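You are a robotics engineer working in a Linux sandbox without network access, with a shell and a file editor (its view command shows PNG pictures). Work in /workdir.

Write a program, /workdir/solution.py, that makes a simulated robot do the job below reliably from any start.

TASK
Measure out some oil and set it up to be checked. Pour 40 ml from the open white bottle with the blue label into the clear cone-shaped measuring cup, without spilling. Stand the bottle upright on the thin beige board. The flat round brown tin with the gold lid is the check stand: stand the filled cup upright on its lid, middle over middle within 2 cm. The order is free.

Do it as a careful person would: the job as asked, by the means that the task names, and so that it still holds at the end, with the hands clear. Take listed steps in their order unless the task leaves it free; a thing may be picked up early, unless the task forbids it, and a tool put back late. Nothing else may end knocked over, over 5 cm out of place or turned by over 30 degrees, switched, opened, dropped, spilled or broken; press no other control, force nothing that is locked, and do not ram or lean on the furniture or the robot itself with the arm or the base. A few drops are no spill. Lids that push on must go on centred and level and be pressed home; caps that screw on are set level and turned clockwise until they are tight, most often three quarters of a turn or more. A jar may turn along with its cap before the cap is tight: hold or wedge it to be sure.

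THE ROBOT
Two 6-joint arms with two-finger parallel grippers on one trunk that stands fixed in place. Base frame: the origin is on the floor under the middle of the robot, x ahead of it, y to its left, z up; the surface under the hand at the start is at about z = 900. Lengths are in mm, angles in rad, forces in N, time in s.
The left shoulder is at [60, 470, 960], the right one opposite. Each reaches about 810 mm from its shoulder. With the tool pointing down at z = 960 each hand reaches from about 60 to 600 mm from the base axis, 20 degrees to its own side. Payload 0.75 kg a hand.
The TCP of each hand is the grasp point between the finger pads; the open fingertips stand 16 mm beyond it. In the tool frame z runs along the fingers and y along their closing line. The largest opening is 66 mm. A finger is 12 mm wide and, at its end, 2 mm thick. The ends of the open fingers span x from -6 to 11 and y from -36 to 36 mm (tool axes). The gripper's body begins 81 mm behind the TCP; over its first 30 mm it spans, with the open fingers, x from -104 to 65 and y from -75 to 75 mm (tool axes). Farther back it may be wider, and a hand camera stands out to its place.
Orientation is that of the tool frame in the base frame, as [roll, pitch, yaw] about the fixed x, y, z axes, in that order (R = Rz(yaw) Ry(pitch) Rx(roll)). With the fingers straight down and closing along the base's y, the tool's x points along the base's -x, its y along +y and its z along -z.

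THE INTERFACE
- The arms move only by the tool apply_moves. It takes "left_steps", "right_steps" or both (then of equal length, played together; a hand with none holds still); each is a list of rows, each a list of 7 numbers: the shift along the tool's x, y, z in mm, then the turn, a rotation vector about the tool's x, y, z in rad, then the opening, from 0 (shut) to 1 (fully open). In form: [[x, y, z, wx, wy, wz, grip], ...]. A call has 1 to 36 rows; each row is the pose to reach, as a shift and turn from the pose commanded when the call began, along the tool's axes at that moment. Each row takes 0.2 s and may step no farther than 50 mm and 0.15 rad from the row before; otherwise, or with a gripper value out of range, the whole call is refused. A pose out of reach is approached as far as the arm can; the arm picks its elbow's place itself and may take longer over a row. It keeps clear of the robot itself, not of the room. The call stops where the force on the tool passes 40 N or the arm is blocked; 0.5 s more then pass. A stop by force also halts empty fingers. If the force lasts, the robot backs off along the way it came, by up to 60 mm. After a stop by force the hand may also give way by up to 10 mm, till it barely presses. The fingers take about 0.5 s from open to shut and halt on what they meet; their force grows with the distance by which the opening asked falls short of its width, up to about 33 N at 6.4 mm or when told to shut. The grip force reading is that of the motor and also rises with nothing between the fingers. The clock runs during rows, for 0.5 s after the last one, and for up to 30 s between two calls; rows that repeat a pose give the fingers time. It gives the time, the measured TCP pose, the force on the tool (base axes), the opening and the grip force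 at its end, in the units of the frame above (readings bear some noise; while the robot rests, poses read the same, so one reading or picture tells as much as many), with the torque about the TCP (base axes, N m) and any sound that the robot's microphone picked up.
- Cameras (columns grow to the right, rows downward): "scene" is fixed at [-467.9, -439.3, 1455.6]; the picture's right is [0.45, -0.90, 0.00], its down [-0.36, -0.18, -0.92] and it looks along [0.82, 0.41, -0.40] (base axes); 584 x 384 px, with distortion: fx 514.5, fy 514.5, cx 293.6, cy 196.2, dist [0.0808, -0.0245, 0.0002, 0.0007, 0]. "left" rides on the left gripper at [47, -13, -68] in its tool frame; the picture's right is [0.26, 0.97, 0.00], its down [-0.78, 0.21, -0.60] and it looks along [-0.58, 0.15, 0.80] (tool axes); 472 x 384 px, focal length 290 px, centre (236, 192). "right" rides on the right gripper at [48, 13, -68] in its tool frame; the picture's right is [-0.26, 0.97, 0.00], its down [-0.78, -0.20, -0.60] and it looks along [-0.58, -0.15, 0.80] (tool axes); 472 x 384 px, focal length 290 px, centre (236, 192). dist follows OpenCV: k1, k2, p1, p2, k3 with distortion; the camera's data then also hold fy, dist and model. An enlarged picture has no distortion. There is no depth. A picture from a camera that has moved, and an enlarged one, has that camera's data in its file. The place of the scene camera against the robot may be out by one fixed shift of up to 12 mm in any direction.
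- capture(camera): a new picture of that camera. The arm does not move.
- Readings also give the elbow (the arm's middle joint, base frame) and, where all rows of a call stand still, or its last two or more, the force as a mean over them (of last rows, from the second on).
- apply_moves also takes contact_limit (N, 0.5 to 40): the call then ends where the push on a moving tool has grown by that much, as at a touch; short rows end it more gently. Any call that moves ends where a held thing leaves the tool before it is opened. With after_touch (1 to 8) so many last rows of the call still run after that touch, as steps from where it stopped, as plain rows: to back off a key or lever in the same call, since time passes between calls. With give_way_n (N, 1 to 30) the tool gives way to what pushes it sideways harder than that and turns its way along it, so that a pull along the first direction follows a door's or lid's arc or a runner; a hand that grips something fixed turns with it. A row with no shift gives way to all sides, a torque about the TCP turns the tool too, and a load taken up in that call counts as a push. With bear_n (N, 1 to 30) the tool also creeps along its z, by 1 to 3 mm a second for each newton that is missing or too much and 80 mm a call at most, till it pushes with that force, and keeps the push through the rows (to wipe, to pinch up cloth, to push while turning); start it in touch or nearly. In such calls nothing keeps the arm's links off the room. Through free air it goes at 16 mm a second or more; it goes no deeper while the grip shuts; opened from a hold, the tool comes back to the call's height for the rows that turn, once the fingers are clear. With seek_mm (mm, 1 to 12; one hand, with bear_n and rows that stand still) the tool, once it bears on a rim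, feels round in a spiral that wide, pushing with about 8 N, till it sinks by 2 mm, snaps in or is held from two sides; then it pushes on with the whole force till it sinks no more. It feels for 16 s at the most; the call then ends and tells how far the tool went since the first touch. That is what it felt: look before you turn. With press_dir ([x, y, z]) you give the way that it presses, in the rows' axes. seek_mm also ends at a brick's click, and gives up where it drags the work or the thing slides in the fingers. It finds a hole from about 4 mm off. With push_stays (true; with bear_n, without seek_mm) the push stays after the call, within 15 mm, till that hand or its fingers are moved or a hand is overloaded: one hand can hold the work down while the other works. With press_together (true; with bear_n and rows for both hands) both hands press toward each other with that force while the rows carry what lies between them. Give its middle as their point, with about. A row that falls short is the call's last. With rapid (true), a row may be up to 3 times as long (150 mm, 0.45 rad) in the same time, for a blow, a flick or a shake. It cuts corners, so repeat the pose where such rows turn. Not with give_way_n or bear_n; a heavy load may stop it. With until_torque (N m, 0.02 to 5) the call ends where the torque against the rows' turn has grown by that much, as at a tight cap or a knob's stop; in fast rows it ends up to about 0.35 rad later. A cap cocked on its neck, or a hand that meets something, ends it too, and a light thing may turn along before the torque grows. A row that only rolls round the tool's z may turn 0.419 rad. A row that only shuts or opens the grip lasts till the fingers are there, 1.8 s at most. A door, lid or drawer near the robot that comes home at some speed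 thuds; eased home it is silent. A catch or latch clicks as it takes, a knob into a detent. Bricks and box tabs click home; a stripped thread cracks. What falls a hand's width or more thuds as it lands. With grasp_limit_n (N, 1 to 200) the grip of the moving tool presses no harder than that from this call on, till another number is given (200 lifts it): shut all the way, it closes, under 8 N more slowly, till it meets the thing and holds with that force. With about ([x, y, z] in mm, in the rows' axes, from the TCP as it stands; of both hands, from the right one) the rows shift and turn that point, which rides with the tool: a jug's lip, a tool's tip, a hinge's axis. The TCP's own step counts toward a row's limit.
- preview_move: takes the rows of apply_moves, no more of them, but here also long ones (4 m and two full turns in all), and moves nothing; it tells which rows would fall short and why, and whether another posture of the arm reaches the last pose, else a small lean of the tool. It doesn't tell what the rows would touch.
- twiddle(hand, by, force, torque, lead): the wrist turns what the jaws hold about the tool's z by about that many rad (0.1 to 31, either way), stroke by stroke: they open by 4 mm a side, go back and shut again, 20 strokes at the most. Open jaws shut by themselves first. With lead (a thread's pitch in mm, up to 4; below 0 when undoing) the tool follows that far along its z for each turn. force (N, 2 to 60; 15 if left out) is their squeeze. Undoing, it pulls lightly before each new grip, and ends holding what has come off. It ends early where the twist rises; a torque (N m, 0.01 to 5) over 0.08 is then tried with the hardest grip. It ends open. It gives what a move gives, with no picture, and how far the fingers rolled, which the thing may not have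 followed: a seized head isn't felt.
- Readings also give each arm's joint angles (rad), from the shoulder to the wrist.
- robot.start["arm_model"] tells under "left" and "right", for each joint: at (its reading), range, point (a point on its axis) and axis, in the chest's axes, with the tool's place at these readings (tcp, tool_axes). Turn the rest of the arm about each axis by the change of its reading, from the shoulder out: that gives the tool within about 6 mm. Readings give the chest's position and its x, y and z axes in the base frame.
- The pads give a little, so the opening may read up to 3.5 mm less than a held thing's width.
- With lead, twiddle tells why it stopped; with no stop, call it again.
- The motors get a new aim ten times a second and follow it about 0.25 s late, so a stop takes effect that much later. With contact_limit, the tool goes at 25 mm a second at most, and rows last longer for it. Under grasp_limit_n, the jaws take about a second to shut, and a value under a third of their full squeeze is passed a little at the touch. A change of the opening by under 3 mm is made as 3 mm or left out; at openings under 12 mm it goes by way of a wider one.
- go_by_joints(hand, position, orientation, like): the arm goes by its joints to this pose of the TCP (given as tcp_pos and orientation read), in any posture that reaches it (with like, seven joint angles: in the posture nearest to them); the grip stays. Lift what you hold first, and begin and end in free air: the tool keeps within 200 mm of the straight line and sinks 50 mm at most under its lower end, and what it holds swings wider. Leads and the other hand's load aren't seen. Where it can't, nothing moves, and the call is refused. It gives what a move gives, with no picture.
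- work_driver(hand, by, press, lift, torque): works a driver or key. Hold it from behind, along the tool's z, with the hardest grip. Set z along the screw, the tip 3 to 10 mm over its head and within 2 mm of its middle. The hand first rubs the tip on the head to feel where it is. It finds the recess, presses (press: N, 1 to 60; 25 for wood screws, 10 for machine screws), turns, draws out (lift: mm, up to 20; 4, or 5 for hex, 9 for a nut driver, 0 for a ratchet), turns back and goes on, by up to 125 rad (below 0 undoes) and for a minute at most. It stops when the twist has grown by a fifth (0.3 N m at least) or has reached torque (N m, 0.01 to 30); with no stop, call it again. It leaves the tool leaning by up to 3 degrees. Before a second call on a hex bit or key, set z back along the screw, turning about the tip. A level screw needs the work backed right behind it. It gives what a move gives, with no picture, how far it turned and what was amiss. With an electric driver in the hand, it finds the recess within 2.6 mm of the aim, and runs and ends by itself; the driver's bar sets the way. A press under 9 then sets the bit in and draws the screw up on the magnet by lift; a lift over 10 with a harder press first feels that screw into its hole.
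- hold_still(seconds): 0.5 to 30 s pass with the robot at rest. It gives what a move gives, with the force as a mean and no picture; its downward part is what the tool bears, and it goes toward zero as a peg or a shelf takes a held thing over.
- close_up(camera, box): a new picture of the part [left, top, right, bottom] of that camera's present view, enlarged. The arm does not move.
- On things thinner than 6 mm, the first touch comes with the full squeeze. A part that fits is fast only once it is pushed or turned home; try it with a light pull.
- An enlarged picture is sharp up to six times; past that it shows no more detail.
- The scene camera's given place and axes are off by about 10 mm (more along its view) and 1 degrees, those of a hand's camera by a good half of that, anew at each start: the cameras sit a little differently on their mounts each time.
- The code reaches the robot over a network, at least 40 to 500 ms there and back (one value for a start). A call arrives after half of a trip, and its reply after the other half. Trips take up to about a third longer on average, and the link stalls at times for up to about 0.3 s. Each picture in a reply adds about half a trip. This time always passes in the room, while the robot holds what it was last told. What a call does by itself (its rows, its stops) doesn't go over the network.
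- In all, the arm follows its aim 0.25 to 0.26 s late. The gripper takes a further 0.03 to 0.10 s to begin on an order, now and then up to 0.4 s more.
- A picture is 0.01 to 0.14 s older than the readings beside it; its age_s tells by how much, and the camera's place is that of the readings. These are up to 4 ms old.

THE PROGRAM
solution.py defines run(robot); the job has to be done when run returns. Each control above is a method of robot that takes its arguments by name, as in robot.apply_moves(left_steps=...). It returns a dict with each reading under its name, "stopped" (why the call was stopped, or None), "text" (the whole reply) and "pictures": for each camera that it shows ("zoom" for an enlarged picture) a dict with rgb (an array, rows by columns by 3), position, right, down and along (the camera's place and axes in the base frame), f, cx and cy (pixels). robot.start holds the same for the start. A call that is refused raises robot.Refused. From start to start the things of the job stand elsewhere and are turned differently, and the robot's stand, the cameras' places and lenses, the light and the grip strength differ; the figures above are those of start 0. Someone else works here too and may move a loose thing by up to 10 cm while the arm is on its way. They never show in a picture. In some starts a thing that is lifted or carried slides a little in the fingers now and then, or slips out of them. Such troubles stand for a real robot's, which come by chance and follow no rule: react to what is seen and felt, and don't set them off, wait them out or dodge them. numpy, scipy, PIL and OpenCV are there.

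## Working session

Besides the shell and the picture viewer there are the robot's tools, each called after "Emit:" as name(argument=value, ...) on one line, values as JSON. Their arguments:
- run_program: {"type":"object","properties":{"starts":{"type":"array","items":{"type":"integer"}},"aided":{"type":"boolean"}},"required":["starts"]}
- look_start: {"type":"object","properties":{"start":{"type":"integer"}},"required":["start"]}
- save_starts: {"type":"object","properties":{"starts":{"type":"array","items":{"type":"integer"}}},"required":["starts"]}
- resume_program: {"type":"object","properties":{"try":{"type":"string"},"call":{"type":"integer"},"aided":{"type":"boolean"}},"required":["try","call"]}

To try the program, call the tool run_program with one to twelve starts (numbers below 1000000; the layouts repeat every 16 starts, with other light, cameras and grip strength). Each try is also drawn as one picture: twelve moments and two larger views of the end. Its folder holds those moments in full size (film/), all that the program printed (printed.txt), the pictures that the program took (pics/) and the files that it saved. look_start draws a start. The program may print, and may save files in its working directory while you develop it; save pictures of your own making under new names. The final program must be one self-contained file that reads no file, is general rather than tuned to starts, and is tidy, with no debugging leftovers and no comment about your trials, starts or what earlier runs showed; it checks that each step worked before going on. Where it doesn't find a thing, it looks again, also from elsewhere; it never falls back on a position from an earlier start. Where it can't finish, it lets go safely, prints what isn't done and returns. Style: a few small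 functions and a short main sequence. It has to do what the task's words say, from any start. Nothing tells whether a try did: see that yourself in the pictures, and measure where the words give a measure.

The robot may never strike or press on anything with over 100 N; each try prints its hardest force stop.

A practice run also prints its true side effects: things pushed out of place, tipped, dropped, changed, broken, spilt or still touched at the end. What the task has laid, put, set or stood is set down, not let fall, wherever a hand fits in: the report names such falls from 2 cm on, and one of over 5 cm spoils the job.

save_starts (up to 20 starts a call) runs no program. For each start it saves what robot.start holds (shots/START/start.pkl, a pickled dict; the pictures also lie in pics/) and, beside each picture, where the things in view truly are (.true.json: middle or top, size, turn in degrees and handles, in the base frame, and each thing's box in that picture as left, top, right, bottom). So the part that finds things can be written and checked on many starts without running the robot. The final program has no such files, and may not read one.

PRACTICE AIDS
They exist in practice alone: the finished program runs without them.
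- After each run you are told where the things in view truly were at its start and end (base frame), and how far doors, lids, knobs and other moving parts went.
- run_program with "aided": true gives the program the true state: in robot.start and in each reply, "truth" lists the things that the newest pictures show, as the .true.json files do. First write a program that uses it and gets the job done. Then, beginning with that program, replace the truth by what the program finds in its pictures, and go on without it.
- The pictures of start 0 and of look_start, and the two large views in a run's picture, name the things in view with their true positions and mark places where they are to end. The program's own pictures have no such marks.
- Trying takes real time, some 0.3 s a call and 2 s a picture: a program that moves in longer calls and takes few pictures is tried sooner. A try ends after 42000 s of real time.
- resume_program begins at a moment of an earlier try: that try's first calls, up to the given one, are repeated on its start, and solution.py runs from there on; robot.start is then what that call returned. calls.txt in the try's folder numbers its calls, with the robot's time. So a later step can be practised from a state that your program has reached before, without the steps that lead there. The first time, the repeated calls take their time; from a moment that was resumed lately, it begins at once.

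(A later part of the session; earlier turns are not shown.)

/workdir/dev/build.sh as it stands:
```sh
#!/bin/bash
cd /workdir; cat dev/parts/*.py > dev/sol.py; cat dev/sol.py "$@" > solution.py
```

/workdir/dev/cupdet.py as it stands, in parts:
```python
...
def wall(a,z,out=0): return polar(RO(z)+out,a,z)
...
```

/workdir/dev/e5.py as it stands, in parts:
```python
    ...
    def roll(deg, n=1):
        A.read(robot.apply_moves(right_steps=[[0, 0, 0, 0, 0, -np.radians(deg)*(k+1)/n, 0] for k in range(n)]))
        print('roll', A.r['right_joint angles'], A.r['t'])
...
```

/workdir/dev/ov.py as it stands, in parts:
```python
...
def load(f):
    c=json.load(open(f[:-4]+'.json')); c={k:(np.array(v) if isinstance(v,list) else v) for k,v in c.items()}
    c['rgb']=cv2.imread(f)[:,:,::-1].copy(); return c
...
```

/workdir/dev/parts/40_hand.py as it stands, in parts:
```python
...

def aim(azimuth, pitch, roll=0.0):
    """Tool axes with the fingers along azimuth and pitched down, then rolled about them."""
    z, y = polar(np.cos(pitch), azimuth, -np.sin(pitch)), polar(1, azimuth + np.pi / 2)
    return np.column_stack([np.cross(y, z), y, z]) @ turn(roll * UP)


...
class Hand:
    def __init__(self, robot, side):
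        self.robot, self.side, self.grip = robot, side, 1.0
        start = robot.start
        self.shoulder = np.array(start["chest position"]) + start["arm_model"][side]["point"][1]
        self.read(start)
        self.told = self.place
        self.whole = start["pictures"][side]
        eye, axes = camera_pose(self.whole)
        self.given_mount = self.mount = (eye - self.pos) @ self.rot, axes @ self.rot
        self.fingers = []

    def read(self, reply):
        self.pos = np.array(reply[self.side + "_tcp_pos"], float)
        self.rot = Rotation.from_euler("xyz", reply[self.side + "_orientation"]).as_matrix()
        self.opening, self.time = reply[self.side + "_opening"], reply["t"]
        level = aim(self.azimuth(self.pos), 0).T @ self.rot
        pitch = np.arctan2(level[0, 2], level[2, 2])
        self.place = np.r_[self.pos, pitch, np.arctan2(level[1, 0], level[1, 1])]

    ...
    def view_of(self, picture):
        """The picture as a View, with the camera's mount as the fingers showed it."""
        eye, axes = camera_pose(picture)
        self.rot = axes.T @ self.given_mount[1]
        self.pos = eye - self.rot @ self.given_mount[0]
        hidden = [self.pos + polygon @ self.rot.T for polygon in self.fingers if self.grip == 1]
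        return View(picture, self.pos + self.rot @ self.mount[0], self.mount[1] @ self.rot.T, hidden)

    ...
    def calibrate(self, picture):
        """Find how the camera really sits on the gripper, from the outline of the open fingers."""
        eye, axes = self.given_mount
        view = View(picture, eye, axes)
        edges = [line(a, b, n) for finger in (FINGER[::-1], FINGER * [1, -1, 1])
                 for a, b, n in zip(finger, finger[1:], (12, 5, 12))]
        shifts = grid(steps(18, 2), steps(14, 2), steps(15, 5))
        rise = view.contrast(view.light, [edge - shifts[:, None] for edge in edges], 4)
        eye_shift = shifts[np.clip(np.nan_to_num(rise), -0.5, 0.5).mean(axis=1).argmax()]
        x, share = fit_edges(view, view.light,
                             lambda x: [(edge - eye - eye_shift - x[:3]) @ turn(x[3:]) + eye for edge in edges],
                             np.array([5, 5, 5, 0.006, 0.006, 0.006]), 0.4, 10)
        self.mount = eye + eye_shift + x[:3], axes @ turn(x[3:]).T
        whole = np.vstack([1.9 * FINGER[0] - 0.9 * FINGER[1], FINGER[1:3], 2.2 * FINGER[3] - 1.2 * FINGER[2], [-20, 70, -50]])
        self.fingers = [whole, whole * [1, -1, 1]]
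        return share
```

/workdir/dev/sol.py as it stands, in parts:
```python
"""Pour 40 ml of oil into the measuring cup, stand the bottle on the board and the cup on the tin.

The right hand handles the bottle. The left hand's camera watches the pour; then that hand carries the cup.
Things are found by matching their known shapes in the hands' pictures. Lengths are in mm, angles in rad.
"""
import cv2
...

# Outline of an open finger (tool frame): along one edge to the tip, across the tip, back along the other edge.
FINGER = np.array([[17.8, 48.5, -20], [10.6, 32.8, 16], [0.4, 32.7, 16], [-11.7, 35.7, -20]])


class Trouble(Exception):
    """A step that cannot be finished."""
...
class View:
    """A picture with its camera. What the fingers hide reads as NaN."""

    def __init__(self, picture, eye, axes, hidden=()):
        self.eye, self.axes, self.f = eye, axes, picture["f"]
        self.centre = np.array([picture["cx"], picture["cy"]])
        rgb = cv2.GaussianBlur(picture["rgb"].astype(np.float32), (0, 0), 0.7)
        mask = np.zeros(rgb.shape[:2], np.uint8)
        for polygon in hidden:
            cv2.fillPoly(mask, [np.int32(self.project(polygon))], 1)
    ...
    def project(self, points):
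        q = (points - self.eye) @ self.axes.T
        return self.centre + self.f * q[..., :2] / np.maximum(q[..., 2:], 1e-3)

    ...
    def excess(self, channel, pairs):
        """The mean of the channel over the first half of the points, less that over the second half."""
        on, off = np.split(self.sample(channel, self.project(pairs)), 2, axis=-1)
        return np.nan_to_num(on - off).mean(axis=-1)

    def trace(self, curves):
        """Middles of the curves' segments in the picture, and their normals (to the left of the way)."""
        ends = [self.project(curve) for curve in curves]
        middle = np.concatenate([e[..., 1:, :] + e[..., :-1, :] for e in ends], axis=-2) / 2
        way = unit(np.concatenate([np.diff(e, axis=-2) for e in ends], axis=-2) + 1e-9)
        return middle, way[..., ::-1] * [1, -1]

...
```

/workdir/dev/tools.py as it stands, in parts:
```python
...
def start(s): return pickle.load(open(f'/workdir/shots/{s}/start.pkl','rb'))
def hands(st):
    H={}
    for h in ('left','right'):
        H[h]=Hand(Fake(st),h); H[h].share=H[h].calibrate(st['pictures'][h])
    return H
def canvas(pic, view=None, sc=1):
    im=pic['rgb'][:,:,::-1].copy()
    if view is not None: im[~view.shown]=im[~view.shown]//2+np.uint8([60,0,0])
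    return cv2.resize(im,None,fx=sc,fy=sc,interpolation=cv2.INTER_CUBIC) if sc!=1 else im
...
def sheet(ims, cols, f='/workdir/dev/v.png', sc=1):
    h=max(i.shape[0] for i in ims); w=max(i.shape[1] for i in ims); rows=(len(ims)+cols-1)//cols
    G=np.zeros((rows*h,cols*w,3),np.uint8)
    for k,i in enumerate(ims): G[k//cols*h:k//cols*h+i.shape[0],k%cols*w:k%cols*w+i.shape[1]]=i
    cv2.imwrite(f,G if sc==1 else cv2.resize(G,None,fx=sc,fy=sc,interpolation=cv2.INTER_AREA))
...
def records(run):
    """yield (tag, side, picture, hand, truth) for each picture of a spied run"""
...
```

View /workdir/dev/v.png

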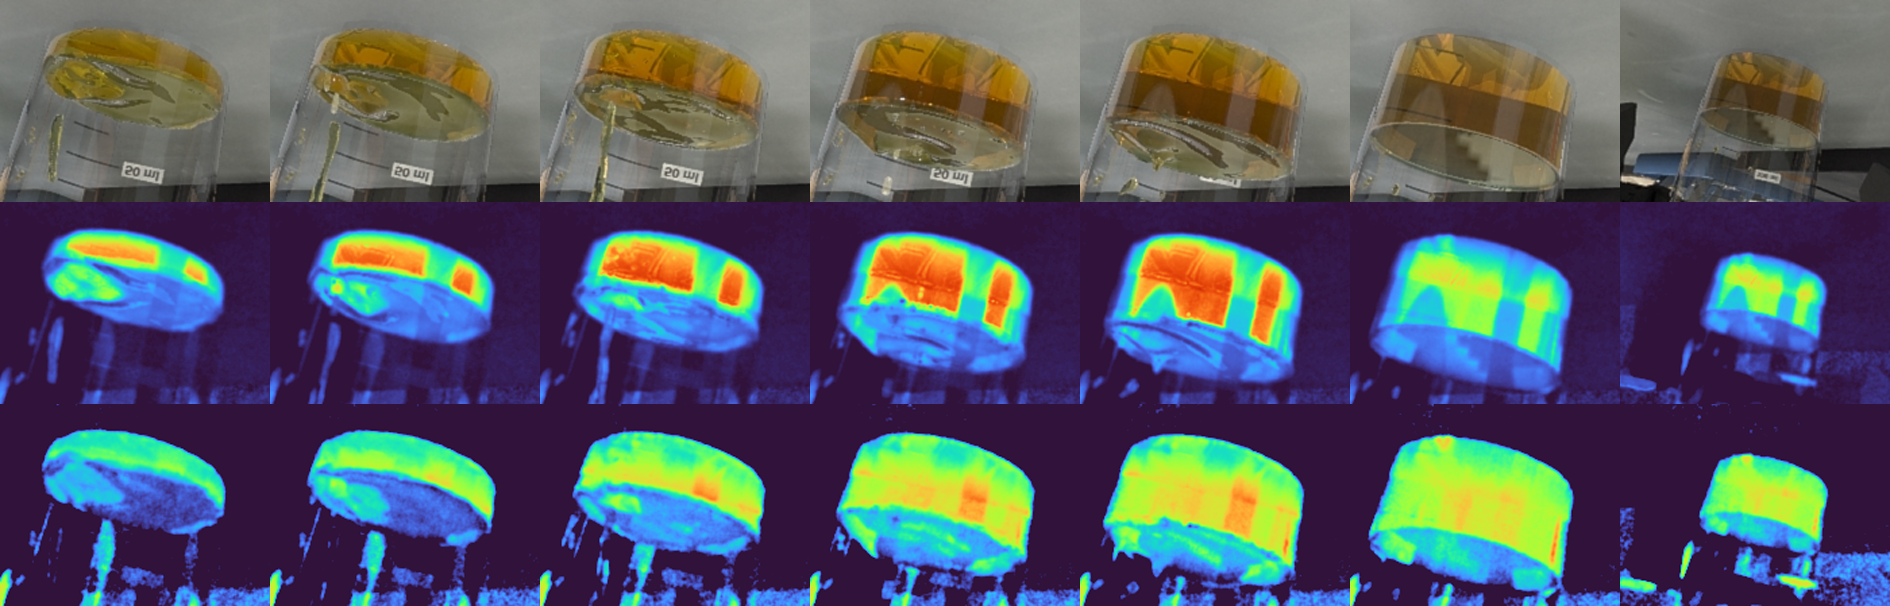

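```bash
cd /workdir/dev
cat > parts/10_vision.py <<'E'
"""Pour 40 ml of oil into the measuring cup, stand the bottle on the board and the cup on the tin.

The right hand handles the bottle. The left hand's camera watches the pour; then that hand carries the cup.
Things are found by matching their known shapes in the hands' pictures. Lengths are in mm, angles in rad.
"""
from collections import namedtuple

import cv2
import numpy as np
from scipy.ndimage import maximum_filter
from scipy.optimize import least_squares
from scipy.spatial.transform import Rotation

BENCH = 900.0
UP = np.array([0.0, 0.0, 1.0])
FLAT = np.array([1.0, 1.0, 0.0])

Pose = namedtuple("Pose", "foot axes")


class Trouble(Exception):
    """A step did not work out."""


# ---------------------------------------------------------------- geometry

def turn(vector):
    return Rotation.from_rotvec(vector).as_matrix()


def length(v):
    return np.linalg.norm(v, axis=-1)


def unit(v):
    return v / length(v)[..., None]


def heading(v):
    return np.arctan2(v[..., 1], v[..., 0])


def tilt(pose):
    return np.arccos(np.clip(pose.axes[2, 2], -1, 1))


def polar(radius, angle, z=0.0):
    return np.stack(np.broadcast_arrays(radius * np.cos(angle), radius * np.sin(angle), z), axis=-1)


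def line(a, b, n):
    return np.linspace(a, b, n + 1, axis=-2)


def arc(radius, z, first, last, n=16):
    return polar(radius, np.linspace(first, last, n + 1, axis=-1), z)


def grid(*axes):
    return np.stack(np.meshgrid(*axes, indexing="ij"), axis=-1).reshape(-1, len(axes)).astype(float)


def steps(reach, step):
    return np.arange(-reach, reach + step / 2, step)


def facing(eye, radius):
    """The angles between which the eye sees an upright cylinder's wall."""
    half = np.arccos(np.minimum(radius / length(eye[..., :2]), 1))
    return heading(eye) - half, heading(eye) + half


# ---------------------------------------------------------------- pictures

class View:
    """A picture with its camera. What the fingers hide reads as NaN."""

    def __init__(self, picture, eye, axes, hidden=()):
        self.eye, self.axes, self.f = eye, axes, picture["f"]
        self.centre = np.array([picture["cx"], picture["cy"]])
        self.rgb = rgb = cv2.GaussianBlur(picture["rgb"].astype(np.float32), (0, 0), 0.7)
        mask = np.zeros(rgb.shape[:2], np.uint8)
        for polygon in hidden:
            cv2.fillPoly(mask, [np.int32(self.project(polygon))], 1)
        self.shown = cv2.dilate(mask, np.ones((5, 5), np.uint8)) == 0
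        self.light = np.log(rgb.mean(axis=2) + 10)
        self.warm = (rgb[..., 0] - rgb[..., 2]) / (rgb.sum(axis=2) + 30)

    def project(self, points):
        q = np.float32(points - self.eye) @ np.float32(self.axes.T)
        return self.centre + self.f * q[..., :2] / np.maximum(q[..., 2:], 1.0)

    def scale(self, point):
        """Pixels to the mm at this point."""
        return self.f / max((point - self.eye) @ self.axes[2], 30.0)

    def sample(self, channel, pixels):
        image = np.where(self.shown, channel, np.nan).astype(np.float32)
        rows = np.float32(pixels - 0.5).reshape(-1, *pixels.shape[-2:])
        values = [cv2.remap(image, part, None, cv2.INTER_LINEAR, borderValue=np.nan)
                  for part in np.array_split(rows, 1 + len(rows) // 30000)]
        return np.concatenate(values).reshape(pixels.shape[:-1])

    def excess(self, channel, points):
        """The mean of the channel over the first half of the points, less that over the second half."""
        on, off = np.split(self.sample(channel, self.project(points)), 2, axis=-1)
        return np.nan_to_num(on - off).mean(axis=-1)

    def trace(self, curves):
        """Middles of the curves' segments in the picture, and their normals (to the left of the way)."""
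        ends = [self.project(curve) for curve in curves]
        middle = np.concatenate([e[..., 1:, :] + e[..., :-1, :] for e in ends], axis=-2) / 2
        way = unit(np.concatenate([np.diff(e, axis=-2) for e in ends], axis=-2) + 1e-9)
        return middle, way[..., ::-1] * [1, -1]

    def contrast(self, channel, curves, gap, strong):
        """From -1 to 1: how clearly the channel is higher on the curves' left, gap pixels to each side."""
        middle, normal = self.trace(curves)
        rise = self.sample(channel, middle + gap * normal) - self.sample(channel, middle - gap * normal)
        return np.clip(np.nan_to_num(rise) / strong, -1, 1).mean(axis=-1)

    def edges(self, channel, curve, reach):
        """The steepest rise across each segment of the curve, within reach: where it is, and how high."""
        middle, normal = self.trace([curve])
        offsets = steps(np.ceil(reach) + 1.5, 0.5)
        profile = self.sample(channel, middle[:, None] + normal[:, None] * offsets[:, None])
        rise = np.nan_to_num(profile[:, 6:] - profile[:, :-6])
        offsets, top = offsets[3:-3], rise.max(axis=1)
        near = np.abs(offsets - offsets[rise.argmax(axis=1), None]) <= 1.5
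        crest = np.maximum(rise - 0.5 * top[:, None], 0) * near + 1e-9
        return middle + normal * (crest @ offsets / crest.sum(axis=1))[:, None], top


def fit_edges(view, channels, outline, spread, strong, reach):
    """Bend the curves outline(x) onto edges that have their channel's higher value on the left.

    x starts at zero and is held there by spread. Returns x and the share of the outline that lies on an edge."""
    x = np.zeros(len(spread))
    for span in np.maximum(reach * np.array([1, 0.6, 0.3, 0.1]), 2):
        found = [view.edges(channel, curve, span) for channel, curve in zip(channels, outline(x))]
        edge, rise = map(np.concatenate, zip(*found))
        weight, normal = np.clip(rise / strong, 0, 1), view.trace(outline(x))[1]

        def misses(x):
            return ((view.trace(outline(x))[0] - edge) * normal).sum(axis=1)

        def residuals(x):
            return np.r_[weight * np.arcsinh(2 * misses(x)), x / spread]

        x = least_squares(residuals, x, x_scale=spread, max_nfev=10).x
    return x, np.mean((weight > 0.5) & (np.abs(misses(x)) < 1.5))
E
python3 - <<'E'
s=open('parts/10_vision.py').read()
s=s.replace("q = np.float32(points - self.eye) @ np.float32(self.axes.T)","q = (points - self.eye) @ self.axes.T")
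open('parts/10_vision.py','w').write(s)
s=open('parts/40_hand.py').read()
s=s.replace('''        rise = view.contrast(view.light, [edge - shifts[:, None] for edge in edges], 4)
        eye_shift = shifts[np.clip(np.nan_to_num(rise), -0.5, 0.5).mean(axis=1).argmax()]
        x, share = fit_edges(view, view.light,''','''        eye_shift = shifts[view.contrast(view.light, [edge - shifts[:, None] for edge in edges], 4, 0.5).argmax()]
        x, share = fit_edges(view, [view.light] * len(edges),''')
s=s.replace('''def aim(''','''# Outline of an open finger (tool frame): along one edge to the tip, across the tip, back along the other edge.
FINGER = np.array([[17.8, 48.5, -20], [10.6, 32.8, 16], [0.4, 32.7, 16], [-11.7, 35.7, -20]])


def aim(''',1)
open('parts/40_hand.py','w').write(s)
E
cat > parts/20_things.py <<'E'


# ---------------------------------------------------------------- things with a coloured outline
# An outline is given in the thing's own frame, for an eye at a given place, with the warmer colour on its left.

Shape = namedtuple("Shape", "name outline middle size step strong turns", defaults=[1])

MOUTH, MOUTH_RADIUS, RING = 158.0, 13.0, 141.0
TIN_TOP, BOARD_TOP, CUP_TOP = 28.0, 6.0, 75.0
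OIL_FLOOR, OIL_MARK = 3.5, 18.0


def drum(eye, radii, low, high, over_top):
    """An upright cone, anticlockwise; its upper edge is the far one (over_top) or the near one."""
    first, last = facing(eye, radii[0])
    foot, top = arc(radii[0], low, first, last), arc(radii[1], high, last, first + 2 * np.pi * over_top)
    n = int(np.clip((high - low) / 4, 2, 12))
    return [foot, line(foot[..., -1, :], top[..., 0, :], n), top, line(top[..., -1, :], foot[..., 0, :], n)]


def label_outline(eye):
    return [curve[..., ::-1, :] for curve in drum(eye, (30.0, 30.0), 31.0, 94.7, over_top=False)]


def ring_outline(eye):
    return [arc(16.05, RING, heading(eye), heading(eye) + 2 * np.pi, 32)]


def tin_outline(eye):
    return drum(eye, (50.0, 50.0), 0.0, TIN_TOP, over_top=True)


def board_outline(eye):
    corners = np.array([[70, -45, 0], [70, 45, 0], [-70, 45, 0], [-70, -45, 0]])
    sides = [(line(a, b, 12), (a + b) / 2) for a, b in zip(corners, np.roll(corners, -1, axis=0))]
    return [side + BOARD_TOP * UP * ((eye - middle) @ middle < 0)[..., None, None] for side, middle in sides]


def oil_radius(z):
    return 25.6 + 0.072 * z


def oil_outline(eye, level=OIL_MARK):
    return drum(eye, (oil_radius(OIL_FLOOR), oil_radius(level)), OIL_FLOOR, level, over_top=True)


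BOTTLE = Shape("bottle", label_outline, middle=65, size=170, step=6, strong=0.15)
TIN = Shape("tin", tin_outline, middle=20, size=190, step=6, strong=0.12)
BOARD = Shape("board", board_outline, middle=0, size=230, step=7, strong=0.06, turns=18)
OIL = Shape("filled cup", oil_outline, middle=15, size=130, step=4, strong=0.08)
COLLAR = Shape("bottle's neck", ring_outline, middle=RING, size=100, step=2, strong=0.12)


def drawn(view, outline, pose, *more):
    """The outline in the base frame; pose.foot may hold many places."""
    eye = (view.eye - pose.foot) @ pose.axes
    return [pose.foot[..., None, :] + curve @ pose.axes.T for curve in outline(eye, *more)]


def nudged(pose, x, middle):
    """The pose shifted by x[:3] and turned by x[3:6] about the thing's middle."""
    axes = turn(x[3:6]) @ pose.axes
    return Pose(pose.foot + x[:3] + middle * (pose.axes[:, 2] - axes[:, 2]), axes)


def match(view, shape, poses, lean=0.03):
    """The best of these poses, fitted to the picture's edges, and the share of its outline that is seen."""
    gap = 0.8 * shape.step * view.scale(poses[0].foot.mean(axis=0) + shape.middle * poses[0].axes[:, 2])
    scores = np.array([view.contrast(view.warm, drawn(view, shape.outline, pose), gap, shape.strong) for pose in poses])
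    which, where = np.unravel_index(scores.argmax(), scores.shape)
    pose = Pose(poses[which].foot[where], poses[which].axes)
    x, share = fit_edges(view, [view.warm] * 4, lambda x: drawn(view, shape.outline, nudged(pose, x, shape.middle)),
                         np.array([15, 15, 15, lean, lean, 0.1]), shape.strong, 1.5 * gap)
    return nudged(pose, x, shape.middle), share


def match_standing(view, shape, near, reach):
    """The same for a thing that stands upright within reach of a point."""
    feet = near + grid(steps(reach, shape.step), steps(reach, shape.step), [0])
    return match(view, shape, [Pose(feet, turn(UP * np.pi * k / shape.turns)) for k in range(shape.turns)])
E
cat > parts/30_cup.py <<'E'


# ---------------------------------------------------------------- the clear cup and its oil

CUP = Shape("cup", None, middle=38, size=150, step=None, strong=None)
TICKS = np.array([11.8, 21.9, 31.6, 40.6, 49.3, 57.6, 65.6])  # heights of 25, 50 ... 175 ml


def cup_radius(z):
    return 27.7 + 0.0707 * z


def cup_marks():
    """Points on the ticks and then between them; the same for the three number tags."""
    angles, heights = np.r_[grid([-0.61, -0.44, -0.26], TICKS), grid([-0.09], TICKS[1::2])].T
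    ticks = [polar(cup_radius(heights + above), angles, heights + above) for above in (0, 4.4)]
    along, heights, side = grid([3, 6, 9, 12], TICKS[1::2], [-1, 1]).T
    tags = [np.c_[cup_radius(heights) + 0.4, along, heights + side * away] for away in (0.8, 7)]
    return np.vstack(ticks), np.vstack(tags)


def cup_sides(eye):
    """Points on the dark bands along the cup's outline, and then to either side of them."""
    z = np.linspace(6, 72, 12)
    return np.concatenate([polar(cup_radius(z) + out, angle[..., None], z)
                           for out in (-1.2, -1.2, 4.5, -9) for angle in facing(eye, 30)], axis=-2)


def cup_cues(view, scale):
    """Maps of thin dark lines, of print and of wider dark bands, each from 0 to 1."""
    def cue(image, kind, size, strong):
        disk = cv2.getStructuringElement(cv2.MORPH_ELLIPSE, (int(size) // 2 * 2 + 1,) * 2)
        return np.minimum(cv2.morphologyEx(image, kind, disk) / strong, 1)

    return (cue(view.light, cv2.MORPH_BLACKHAT, max(2.6 * scale, 5), 0.2),
            cue(view.light, cv2.MORPH_GRADIENT, max(2 * scale, 3), 0.5),
            cue(cv2.GaussianBlur(view.light, (0, 0), 0.6 * scale), cv2.MORPH_BLACKHAT, 8 * scale, 0.08))


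def climb(score, starts, spread):
    """Improve each start by ever smaller trial steps. Returns the best one and its score."""
    draw = np.random.default_rng(0).normal
    for shrink in 0.75 ** np.arange(10):
        trials = starts[:, None] + shrink * np.r_[[0 * spread[0]], draw(size=(120, len(spread))) @ spread]
        scores = score(trials.reshape(-1, len(spread))).reshape(len(starts), -1)
        starts = trials[np.arange(len(starts)), scores.argmax(axis=1)]
    return starts[scores.max(axis=1).argmax()], scores.max()


def match_cup(view, near, reach, yaws=np.radians(np.arange(0, 360, 10))):
    """The pose that best explains ticks, tags and sides within reach of a point, and its score (up to 3)."""
    middle = CUP.middle * UP
    ray = near + middle - view.eye
    across = polar(1, heading(ray) + np.pi / 2)
    lines, lettering, bands = cup_cues(view, view.scale(near + middle))
    ticks, tags = cup_marks()

    def marks(at, axes):
        return (view.excess(lines, at[:, None] + (ticks - middle) @ axes)
                + view.excess(lettering, at[:, None] + (tags - middle) @ axes))

    def sides(at, axes):
        return view.excess(bands, at[:, None] + (cup_sides(view.eye - at) - middle) @ axes)

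    def score(x):
        lean = turn(x[:, 3:] * FLAT).swapaxes(1, 2)
        doubt = ((x[:, 2] - near[2] - CUP.middle) / 15) ** 2 + (length(x[:, 3:5]) / 0.04) ** 2
        return marks(x[:, :3], turn(-x[:, 3:] * UP) @ lean) + sides(x[:, :3], lean) - 0.02 * doubt

    far, wide = steps(reach, 1.4), steps(reach, 2.5)
    spots = near + middle + grid(far, wide, [0]) @ turn(-heading(ray) * UP)
    scores = np.array([marks(spots, turn(-yaw * UP)) for yaw in yaws]) + sides(spots, np.eye(3))
    cube = scores.reshape(len(yaws), len(far), len(wide))
    peaks = np.flatnonzero(cube == maximum_filter(cube, 5))
    which, where = np.divmod(peaks[np.argsort(-scores.flat[peaks])[:24]], len(spots))
    spread = np.diag([0, 0, 0, 0.015, 0.015, 0.07])
    spread[:3, :3] = 0.035 * ray, 1.5 * across, np.cross(unit(ray), across)
    x, best = climb(score, np.c_[spots[where], np.outer(yaws[which], UP)], spread)
    axes = turn(x[3:] * FLAT) @ turn(x[3:] * UP)
    return Pose(x[:3] - axes @ middle, axes), best


def read_oil(view, cup):
    """The oil's volume in ml, and the cup's pose as the oil shows it."""
    first, last = facing(view.eye - cup.foot, 26)
    bench = view.project(cup.foot + arc(38, 0, first, last))
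    white = np.array([np.nanmedian(view.sample(view.rgb[..., k], bench)) for k in range(3)])
    red, green, blue = np.moveaxis(view.rgb * white.mean() / white, 2, 0)
    warm = (red - blue) / (red + green + blue + 30)
    amber = (red - green) / (np.abs(red - blue) + 15) * np.clip(warm / 0.08, 0, 1)
    if np.nanmedian(view.sample(warm, view.project(cup.foot + arc(16, OIL_FLOOR, first, last)))) < 0.06:
        return 0.0, cup

    def outline(eye, level):
        first, last = facing(eye, 26)
        return [*oil_outline(eye, level), arc(oil_radius(level), level, last - 0.3, first + 0.3, 28)]

    gap, levels = 1.2 * view.scale(cup.foot), np.arange(OIL_FLOOR - 3, 34, 0.5)
    rises = steps(6, 0.5)
    rise = rises[view.contrast(warm, drawn(view, oil_outline, Pose(cup.foot + np.outer(rises, UP), cup.axes))[:1],
                               gap, 0.3).argmax()]
    cup = Pose(cup.foot + rise * UP, cup.axes)
    fronts = np.array([drawn(view, outline, cup, level)[4] for level in levels])
    level = max(levels[view.contrast(amber, [fronts], gap, 0.3).argmax()], OIL_FLOOR + 0.5)
    x, share = fit_edges(view, [warm] * 4 + [amber],
                         lambda x: drawn(view, outline, nudged(cup, x, OIL.middle), level + x[6]),
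                         np.array([6, 6, 4, 0.03, 0.03, 0.01, 2]), 0.08, 2.5 * gap)
    return float(np.interp(level + x[6], np.r_[OIL_FLOOR, TICKS], 25 * np.arange(8))), nudged(cup, x, OIL.middle)
E
./build.sh; cat > t.py <<'E'
from tools import *
rows=[]
for s in (16,17,18,19,20,21,22,24):
    for k,(tg,side,pic,h,T) in enumerate(records(f'/workdir/runs/010_start{s}')):
        if k not in (0,1,2,3,4,6): continue
        v=h.view_of(pic); P=np.array([400,[-120,-270,-400,220,100,0,0][k],900.]); out=f'{s} {k} '
        for sh in (BOTTLE,TIN,BOARD):
            t=time.time(); p,share=match_standing(v,sh,P,170); t=time.time()-t
            F=foot(T,sh.name); ins=np.abs(F-P).max()<175; e=p.foot-F
            out+=f' | {sh.name} {"IN " if ins else "out"} {share:.2f} '+(str(e.round().astype(int)) if length(e)<45 else 'FALSE')
        print(out)
print(t)
E
python3 t.py
```

```text
16 0  | bottle IN  0.84 [  8  -1 -19] | tin out 0.26 FALSE | board out 0.38 FALSE
16 1  | bottle IN  0.89 [ 11   3 -16] | tin out 0.24 FALSE | board IN  0.40 FALSE
16 2  | bottle out 0.54 FALSE | tin out 0.24 FALSE | board IN  0.56 [-5 -1  1]
16 3  | bottle out 0.32 FALSE | tin IN  0.78 [-12  -1  -6] | board out 0.27 FALSE
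16 4  | bottle out 0.20 FALSE | tin IN  0.67 [-9  2 -5] | board out 0.23 FALSE
16 6  | bottle IN  0.39 [-11  -3 -10] | tin IN  0.37 FALSE | board out 0.46 FALSE
17 0  | bottle IN  0.86 [-15  27  -8] | tin out 0.30 FALSE | board out 0.46 FALSE
17 1  | bottle IN  0.50 FALSE | tin out 0.22 FALSE | board IN  0.46 [-16  35  -4]
17 2  | bottle out 0.41 FALSE | tin out 0.24 FALSE | board IN  0.67 [-7 35 10]
17 3  | bottle out 0.36 FALSE | tin IN  0.80 [  6  19 -12] | board out 0.27 FALSE
17 4  | bottle out 0.46 [14 31 -9] | tin IN  0.72 [  2  20 -10] | board out 0.17 FALSE
17 6  | bottle IN  0.89 [ 22  16 -23] | tin IN  0.33 FALSE | board out 0.35 FALSE
18 0  | bottle IN  0.84 [ 15 -23 -23] | tin out 0.24 FALSE | board out 0.40 FALSE
18 1  | bottle IN  0.32 FALSE | tin out 0.41 FALSE | board IN  1.00 [ -2 -29  -9]
18 2  | bottle out 0.43 FALSE | tin out 0.28 FALSE | board IN  0.94 [-10 -27 -14]
18 3  | bottle out 0.29 FALSE | tin IN  0.85 [ 7 22 -2] | board out 0.27 FALSE
18 4  | bottle out 0.07 FALSE | tin out 0.13 FALSE | board out 0.23 FALSE
18 6  | bottle IN  0.61 [ 13   6 -30] | tin out 0.28 FALSE | board out 0.38 FALSE
19 0  | bottle IN  0.88 [-11  11 -15] | tin out 0.37 FALSE | board out 0.38 FALSE
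19 1  | bottle out 0.36 FALSE | tin out 0.26 FALSE | board IN  0.35 [-19 -34  -2]
19 2  | bottle out 0.39 FALSE | tin out 0.24 FALSE | board IN  0.48 [-15   8  -2]
19 3  | bottle out 0.27 FALSE | tin IN  0.74 [ 6  0 -5] | board out 0.27 FALSE
19 4  | bottle out 0.86 [ 17  -2 -13] | tin IN  0.61 [ 2  3 -5] | board out 0.27 FALSE
19 6  | bottle IN  0.86 [ 11   2 -13] | tin IN  0.35 FALSE | board out 0.27 FALSE
20 0  | bottle IN  0.84 [ 2 15 -5] | tin out 0.37 FALSE | board out 0.48 FALSE
20 1  | bottle IN  0.64 [19 24 -4] | tin out 0.28 FALSE | board IN  0.96 [-2 12  8]
20 2  | bottle out 0.38 FALSE | tin out 0.24 FALSE | board IN  1.00 [ 5  9 13]
20 3  | bottle out 0.20 FALSE | tin IN  0.80 [ 0 -4  2] | board out 0.29 FALSE
20 4  | bottle out 0.34 FALSE | tin IN  0.91 [ 0 -4  3] | board out 0.27 FALSE
20 6  | bottle out 0.41 [ -4 -11   0] | tin IN  0.70 [ 2 -4  2] | board out 0.25 FALSE
21 0  | bottle IN  0.79 [ -6  -3 -20] | tin out 0.28 FALSE | board out 0.33 FALSE
21 1  | bottle IN  0.48 [-13   7 -20] | tin out 0.28 FALSE | board IN  1.00 [-22  -3  -2]
21 2  | bottle out 0.48 FALSE | tin out 0.41 FALSE | board IN  0.88 [-25   4   0]
21 3  | bottle out 0.29 FALSE | tin IN  0.76 [-6 -2 -1] | board out 0.31 FALSE
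21 4  | bottle out 0.36 FALSE | tin IN  0.78 [-5  0  0] | board out 0.23 FALSE
21 6  | bottle IN  0.64 [  1 -15 -11] | tin IN  0.37 FALSE | board out 0.19 FALSE
22 0  | bottle IN  0.84 [ -2   8 -16] | tin out 0.33 FALSE | board out 0.46 FALSE
22 1  | bottle IN  0.43 [-2 16 -7] | tin out 0.26 FALSE | board IN  0.58 [-16   9  -1]
22 2  | bottle out 0.32 FALSE | tin out 0.28 FALSE | board IN  0.92 [-9 10  3]
22 3  | bottle out 0.36 FALSE | tin IN  0.89 [ -8  10 -11] | board out 0.29 FALSE
22 4  | bottle out 0.14 FALSE | tin IN  0.61 [-5 14 -7] | board out 0.17 FALSE
22 6  | bottle IN  0.62 [ -4   8 -20] | tin out 0.26 FALSE | board out 0.29 FALSE
24 0  | bottle IN  0.82 [  2  -6 -23] | tin out 0.26 FALSE | board out 0.40 FALSE
24 1  | bottle IN  0.36 FALSE | tin out 0.26 FALSE | board IN  0.94 [-11  -9  -8]
24 2  | bottle out 0.52 FALSE | tin out 0.33 FALSE | board IN  1.00 [-13  -3  -6]
24 3  | bottle out 0.32 FALSE | tin IN  0.78 [ 6 -5  1] | board out 0.25 FALSE
24 4  | bottle out 0.29 FALSE | tin IN  0.57 [ 8 -7  3] | board out 0.21 FALSE
24 6  | bottle IN  0.77 [ 10 -31 -12] | tin IN  0.30 FALSE | board out 0.23 FALSE
0.29317307472229004
```

```bash
cd /workdir/dev; python3 - <<'E'
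s=open('parts/10_vision.py').read()
s=s.replace('''def __init__(self, picture, eye, axes, hidden=()):''','''def __init__(self, picture, eye, axes, hidden=(), balance=1.0):''')
s=s.replace('''cv2.GaussianBlur(picture["rgb"].astype(np.float32), (0, 0), 0.7)''','''cv2.GaussianBlur(np.float32(picture["rgb"] * balance), (0, 0), 0.7)''')
s=s.replace('''/ (rgb.sum(axis=2) + 30)
''','''/ cv2.GaussianBlur(rgb.sum(axis=2) + 30, (0, 0), 8)
''')
open('parts/10_vision.py','w').write(s)
s=open('parts/40_hand.py').read()
s=s.replace('''        self.fingers = []
''','''        self.fingers = []
        rgb = self.whole["rgb"] + 5.0
        self.balance = np.median(rgb.mean(axis=2, keepdims=True) / rgb, axis=(0, 1))
''')
s=s.replace("self.mount[1] @ self.rot.T, hidden)","self.mount[1] @ self.rot.T, hidden, self.balance)")
open('parts/40_hand.py','w').write(s)
E
./build.sh; cat > t.py <<'E'
from tools import *
R={}
for s in (16,17,18,19,20,21,22,24):
    for k,(tg,side,pic,h,T) in enumerate(records(f'/workdir/runs/010_start{s}')):
        if k not in (0,1,2,3,4,6): continue
        v=h.view_of(pic); P=np.array([400,[-120,-270,-400,220,100,0,0][k],900.])
        if k in (0,3): print(s,side,h.balance,end=' ')
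        for sh in (BOTTLE,TIN,BOARD):
            p,share=match_standing(v,sh,P,170)
            F=foot(T,sh.name); e=p.foot-F; w=heading(F-v.eye); e2=e@turn(w*UP)
            c=v.contrast(v.warm,drawn(v,sh.outline,p),3*v.scale(p.foot),sh.strong)
            R.setdefault((sh.name,length(e)<50),[]).append([share,c,*e2])
print()
for k,a in R.items():
    a=np.array(a); o=np.argsort(-a[:,0]); print(k,len(a),'\n share',a[o,0][:20],'\n contr',a[o,1][:20],'mean err',a[a[:,0]>.6,2:].mean(0) if k[1] else '')
E
python3 t.py
```

```text
16 right [1.01 0.99 1.01] 16 left [1.04 0.99 0.98] 17 right [1.01 0.99 1.  ] 17 left [1.02 0.99 0.99] 18 right [1.07 0.99 0.95] 18 left [1.09 1.01 0.92] 19 right [1.08 0.98 0.95] 19 left [1.01 0.99 0.99] 20 right [1.07 0.98 0.95] 20 left [1.08 0.99 0.94] 21 right [0.93 0.99 1.09] 21 left [0.98 0.98 1.04] 22 right [0.96 0.99 1.06] 22 left [1.03 0.99 0.99] 24 right [0.99 1.   1.02] 24 left [1.02 0.99 0.99] 
('bottle', np.True_) 22 
 share [0.89 0.88 0.86 0.86 0.84 0.79 0.77 0.73 0.71 0.7  0.7  0.62 0.62 0.61 0.57 0.48 0.48 0.46 0.46 0.43] 
 contr [0.82 0.8  0.84 0.78 0.84 0.76 0.73 0.74 0.73 0.71 0.76 0.55 0.71 0.56 0.6  0.41 0.5  0.41 0.49 0.38] mean err [-2.52  5.61 -9.48]
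('tin', np.False_) 32 
 share [0.54 0.48 0.43 0.37 0.35 0.35 0.33 0.33 0.3  0.3  0.3  0.3  0.28 0.28 0.28 0.28 0.28 0.28 0.26 0.26] 
 contr [0.39 0.37 0.35 0.44 0.34 0.25 0.31 0.32 0.31 0.16 0.32 0.31 0.24 0.28 0.2  0.25 0.29 0.32 0.27 0.33] mean err 
('board', np.False_) 33 
 share [0.58 0.54 0.5  0.5  0.5  0.48 0.46 0.44 0.42 0.4  0.33 0.33 0.33 0.31 0.31 0.31 0.29 0.29 0.29 0.27] 
 contr [0.44 0.49 0.42 0.41 0.43 0.34 0.43 0.41 0.43 0.39 0.34 0.35 0.35 0.33 0.3  0.33 0.32 0.31 0.37 0.31] mean err 
('bottle', np.False_) 26 
 share [0.41 0.41 0.41 0.39 0.39 0.38 0.34 0.3  0.29 0.29 0.27 0.27 0.21 0.21 0.2  0.2  0.18 0.18 0.18 0.16] 
 contr [0.29 0.29 0.32 0.3  0.28 0.27 0.24 0.28 0.22 0.22 0.23 0.22 0.25 0.22 0.19 0.15 0.2  0.17 0.13 0.17] mean err 
('board', np.True_) 15 
 share [1.   1.   1.   1.   0.96 0.94 0.94 0.94 0.88 0.69 0.58 0.56 0.48 0.46 0.35] 
 contr [1.   1.   1.   0.96 0.96 0.92 0.94 0.94 0.88 0.65 0.58 0.56 0.46 0.46 0.35] mean err [-6.44  2.55 -4.59]
('tin', np.True_) 16 
 share [0.91 0.87 0.87 0.87 0.85 0.74 0.74 0.72 0.67 0.67 0.65 0.63 0.61 0.59 0.59 0.5 ] 
 contr [0.81 0.73 0.81 0.79 0.81 0.78 0.72 0.68 0.55 0.67 0.69 0.6  0.52 0.63 0.58 0.49] mean err [-4.11  3.47 -5.12]
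```

```bash
cd /workdir/dev; sed -i 's/31.0, 94.7/27.0, 90.5/; s/MOUTH, MOUTH_RADIUS, RING = 158.0, 13.0, 141.0/MOUTH, RING = 154.0, 137.0/' parts/20_things.py; ./build.sh; cat > t.py <<'E'
from tools import *
log=pickle.load(open('/workdir/runs/007_start7/log.pkl','rb')); H=hands(start(7)); h=H['left']
v=h.view_of(log[1]['cam']); C=np.array([425,-99,900.]); t=time.time()
cup,sc=match_cup(v,C+[0,8,-6],12,np.radians([310,320,330])); print(cup.foot,sc,time.time()-t)
ims=[]
for k,e in enumerate(log[1:]):
    v=h.view_of(e['cam']); t=time.time(); ml,p=read_oil(v,cup); t=time.time()-t
    im=canvas(e['cam']); lev=np.interp(ml,25*np.arange(8),np.r_[OIL_FLOOR,TICKS])
    if ml: draw(im,v,drawn(v,oil_outline,p,lev))
    out=''
    if 2<k<13:
        ax=aim(2.4,0); g=grid(steps(30,2),steps(30,2),[0])@ax.T
        r,sh=match(v,COLLAR,[Pose(C+[0,0,122]-ax[:,2]*155+g,ax)]); draw(im,v,drawn(v,ring_outline,r)); out=f'ring {r.foot+RING*r.axes[:,2]-cup.foot} {sh:.2f}'
    print(k,'%.1f ml'%ml,p.foot-cup.foot,np.degrees(Rotation.from_matrix(p.axes@cup.axes.T).as_rotvec()),'%.2fs'%t,out)
    if k in (4,5,6,8,11,13): ims.append(im[:,130:400])
sheet(ims,6)
E
python3 t.py
```

```text
[432.13 -93.25 889.22] 1.4765972343850926 0.0680999755859375
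0 0.0 ml [0. 0. 0.] [0. 0. 0.] 0.00s 
1 0.0 ml [0. 0. 0.] [0. 0. 0.] 0.00s 
2 0.0 ml [0. 0. 0.] [0. 0. 0.] 0.00s 
3 0.0 ml [0. 0. 0.] [0. 0. 0.] 0.01s ring [  4.8  -29.54 120.05] 0.56
4 11.9 ml [-0.44  0.25 -2.51] [2.75 1.01 0.01] 0.10s ring [  4.69 -30.01 119.58] 0.56
5 22.2 ml [-0.33 -0.6  -3.25] [2.15 2.58 0.01] 0.11s ring [  3.74 -28.83 118.4 ] 0.56
6 29.5 ml [ 0.37 -0.57 -3.06] [2.45 0.67 0.01] 0.09s ring [  4.58 -30.05 116.11] 0.53
7 39.7 ml [ 1.2  -1.91 -4.51] [2.37 1.89 0.01] 0.09s ring [  4.36 -29.51 115.11] 0.59
8 50.1 ml [ 0.85 -1.29 -3.65] [1.93 0.97 0.01] 0.09s ring [  3.36 -28.26 114.75] 0.53Traceback (most recent call last):
  File "/workdir/dev/t.py", line 7, in <module>
    v=h.view_of(e['cam']); t=time.time(); ml,p=read_oil(v,cup); t=time.time()-t
                                               ~~~~~~~~^^^^^^^
  File "/workdir/dev/sol.py", line 336, in read_oil
    x, share = fit_edges(view, [warm] * 4 + [amber],
               ~~~~~~~~~^^^^^^^^^^^^^^^^^^^^^^^^^^^^
                         lambda x: drawn(view, outline, nudged(cup, x, OIL.middle), level + x[6]),
                         ^^^^^^^^^^^^^^^^^^^^^^^^^^^^^^^^^^^^^^^^^^^^^^^^^^^^^^^^^^^^^^^^^^^^^^^^^
                         np.array([6, 6, 4, 0.03, 0.03, 0.01, 2]), 0.08, 2.5 * gap)
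                         ^^^^^^^^^^^^^^^^^^^^^^^^^^^^^^^^^^^^^^^^^^^^^^^^^^^^^^^^^^
  File "/workdir/dev/sol.py", line 150, in fit_edges
    x = least_squares(residuals, x, x_scale=spread, max_nfev=10).x
        ~~~~~~~~~~~~~^^^^^^^^^^^^^^^^^^^^^^^^^^^^^^^^^^^^^^^^^^^
    return func(*args, **kwargs)
    result = trf(vector_fun.fun, vector_fun.jac, x0, f0, J0, lb, ub, ftol, xtol,
                 gtol, max_nfev, x_scale, loss_function, tr_solver,
                 tr_options.copy(), verbose, callback=callback_wrapped)
    return trf_no_bounds(
        fun, jac, x0, f0, J0, ftol, xtol, gtol, max_nfev, x_scale,
        loss_function, tr_solver, tr_options, verbose, callback=callback)
    f_new = fun(x_new)
    self._update_fun()
    ~~~~~~~~~~~~~~~~^^
    self.f = self.fun_wrapped(xp_copy(self.x))
             ~~~~~~~~~~~~~~~~^^^^^^^^^^^^^^^^^
    return np.atleast_1d(self.fun(x))
                         ~~~~~~~~^^^
    return self.f(x, *self.args, **self.kwargs)
           ~~~~~~^^^^^^^^^^^^^^^^^^^^^^^^^^^^^^
  File "/workdir/dev/sol.py", line 148, in residuals
    return np.r_[weight * np.arcsinh(2 * misses(x)), x / spread]
                                         ~~~~~~^^^
  File "/workdir/dev/sol.py", line 145, in misses
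    return ((view.trace(outline(x))[0] - edge) * normal).sum(axis=1)
             ~~~~~~~~~~~~~~~~~~~~~~~~~~^~~~~~
ValueError: operands could not be broadcast together with shapes (68,2) (70,2) 
```

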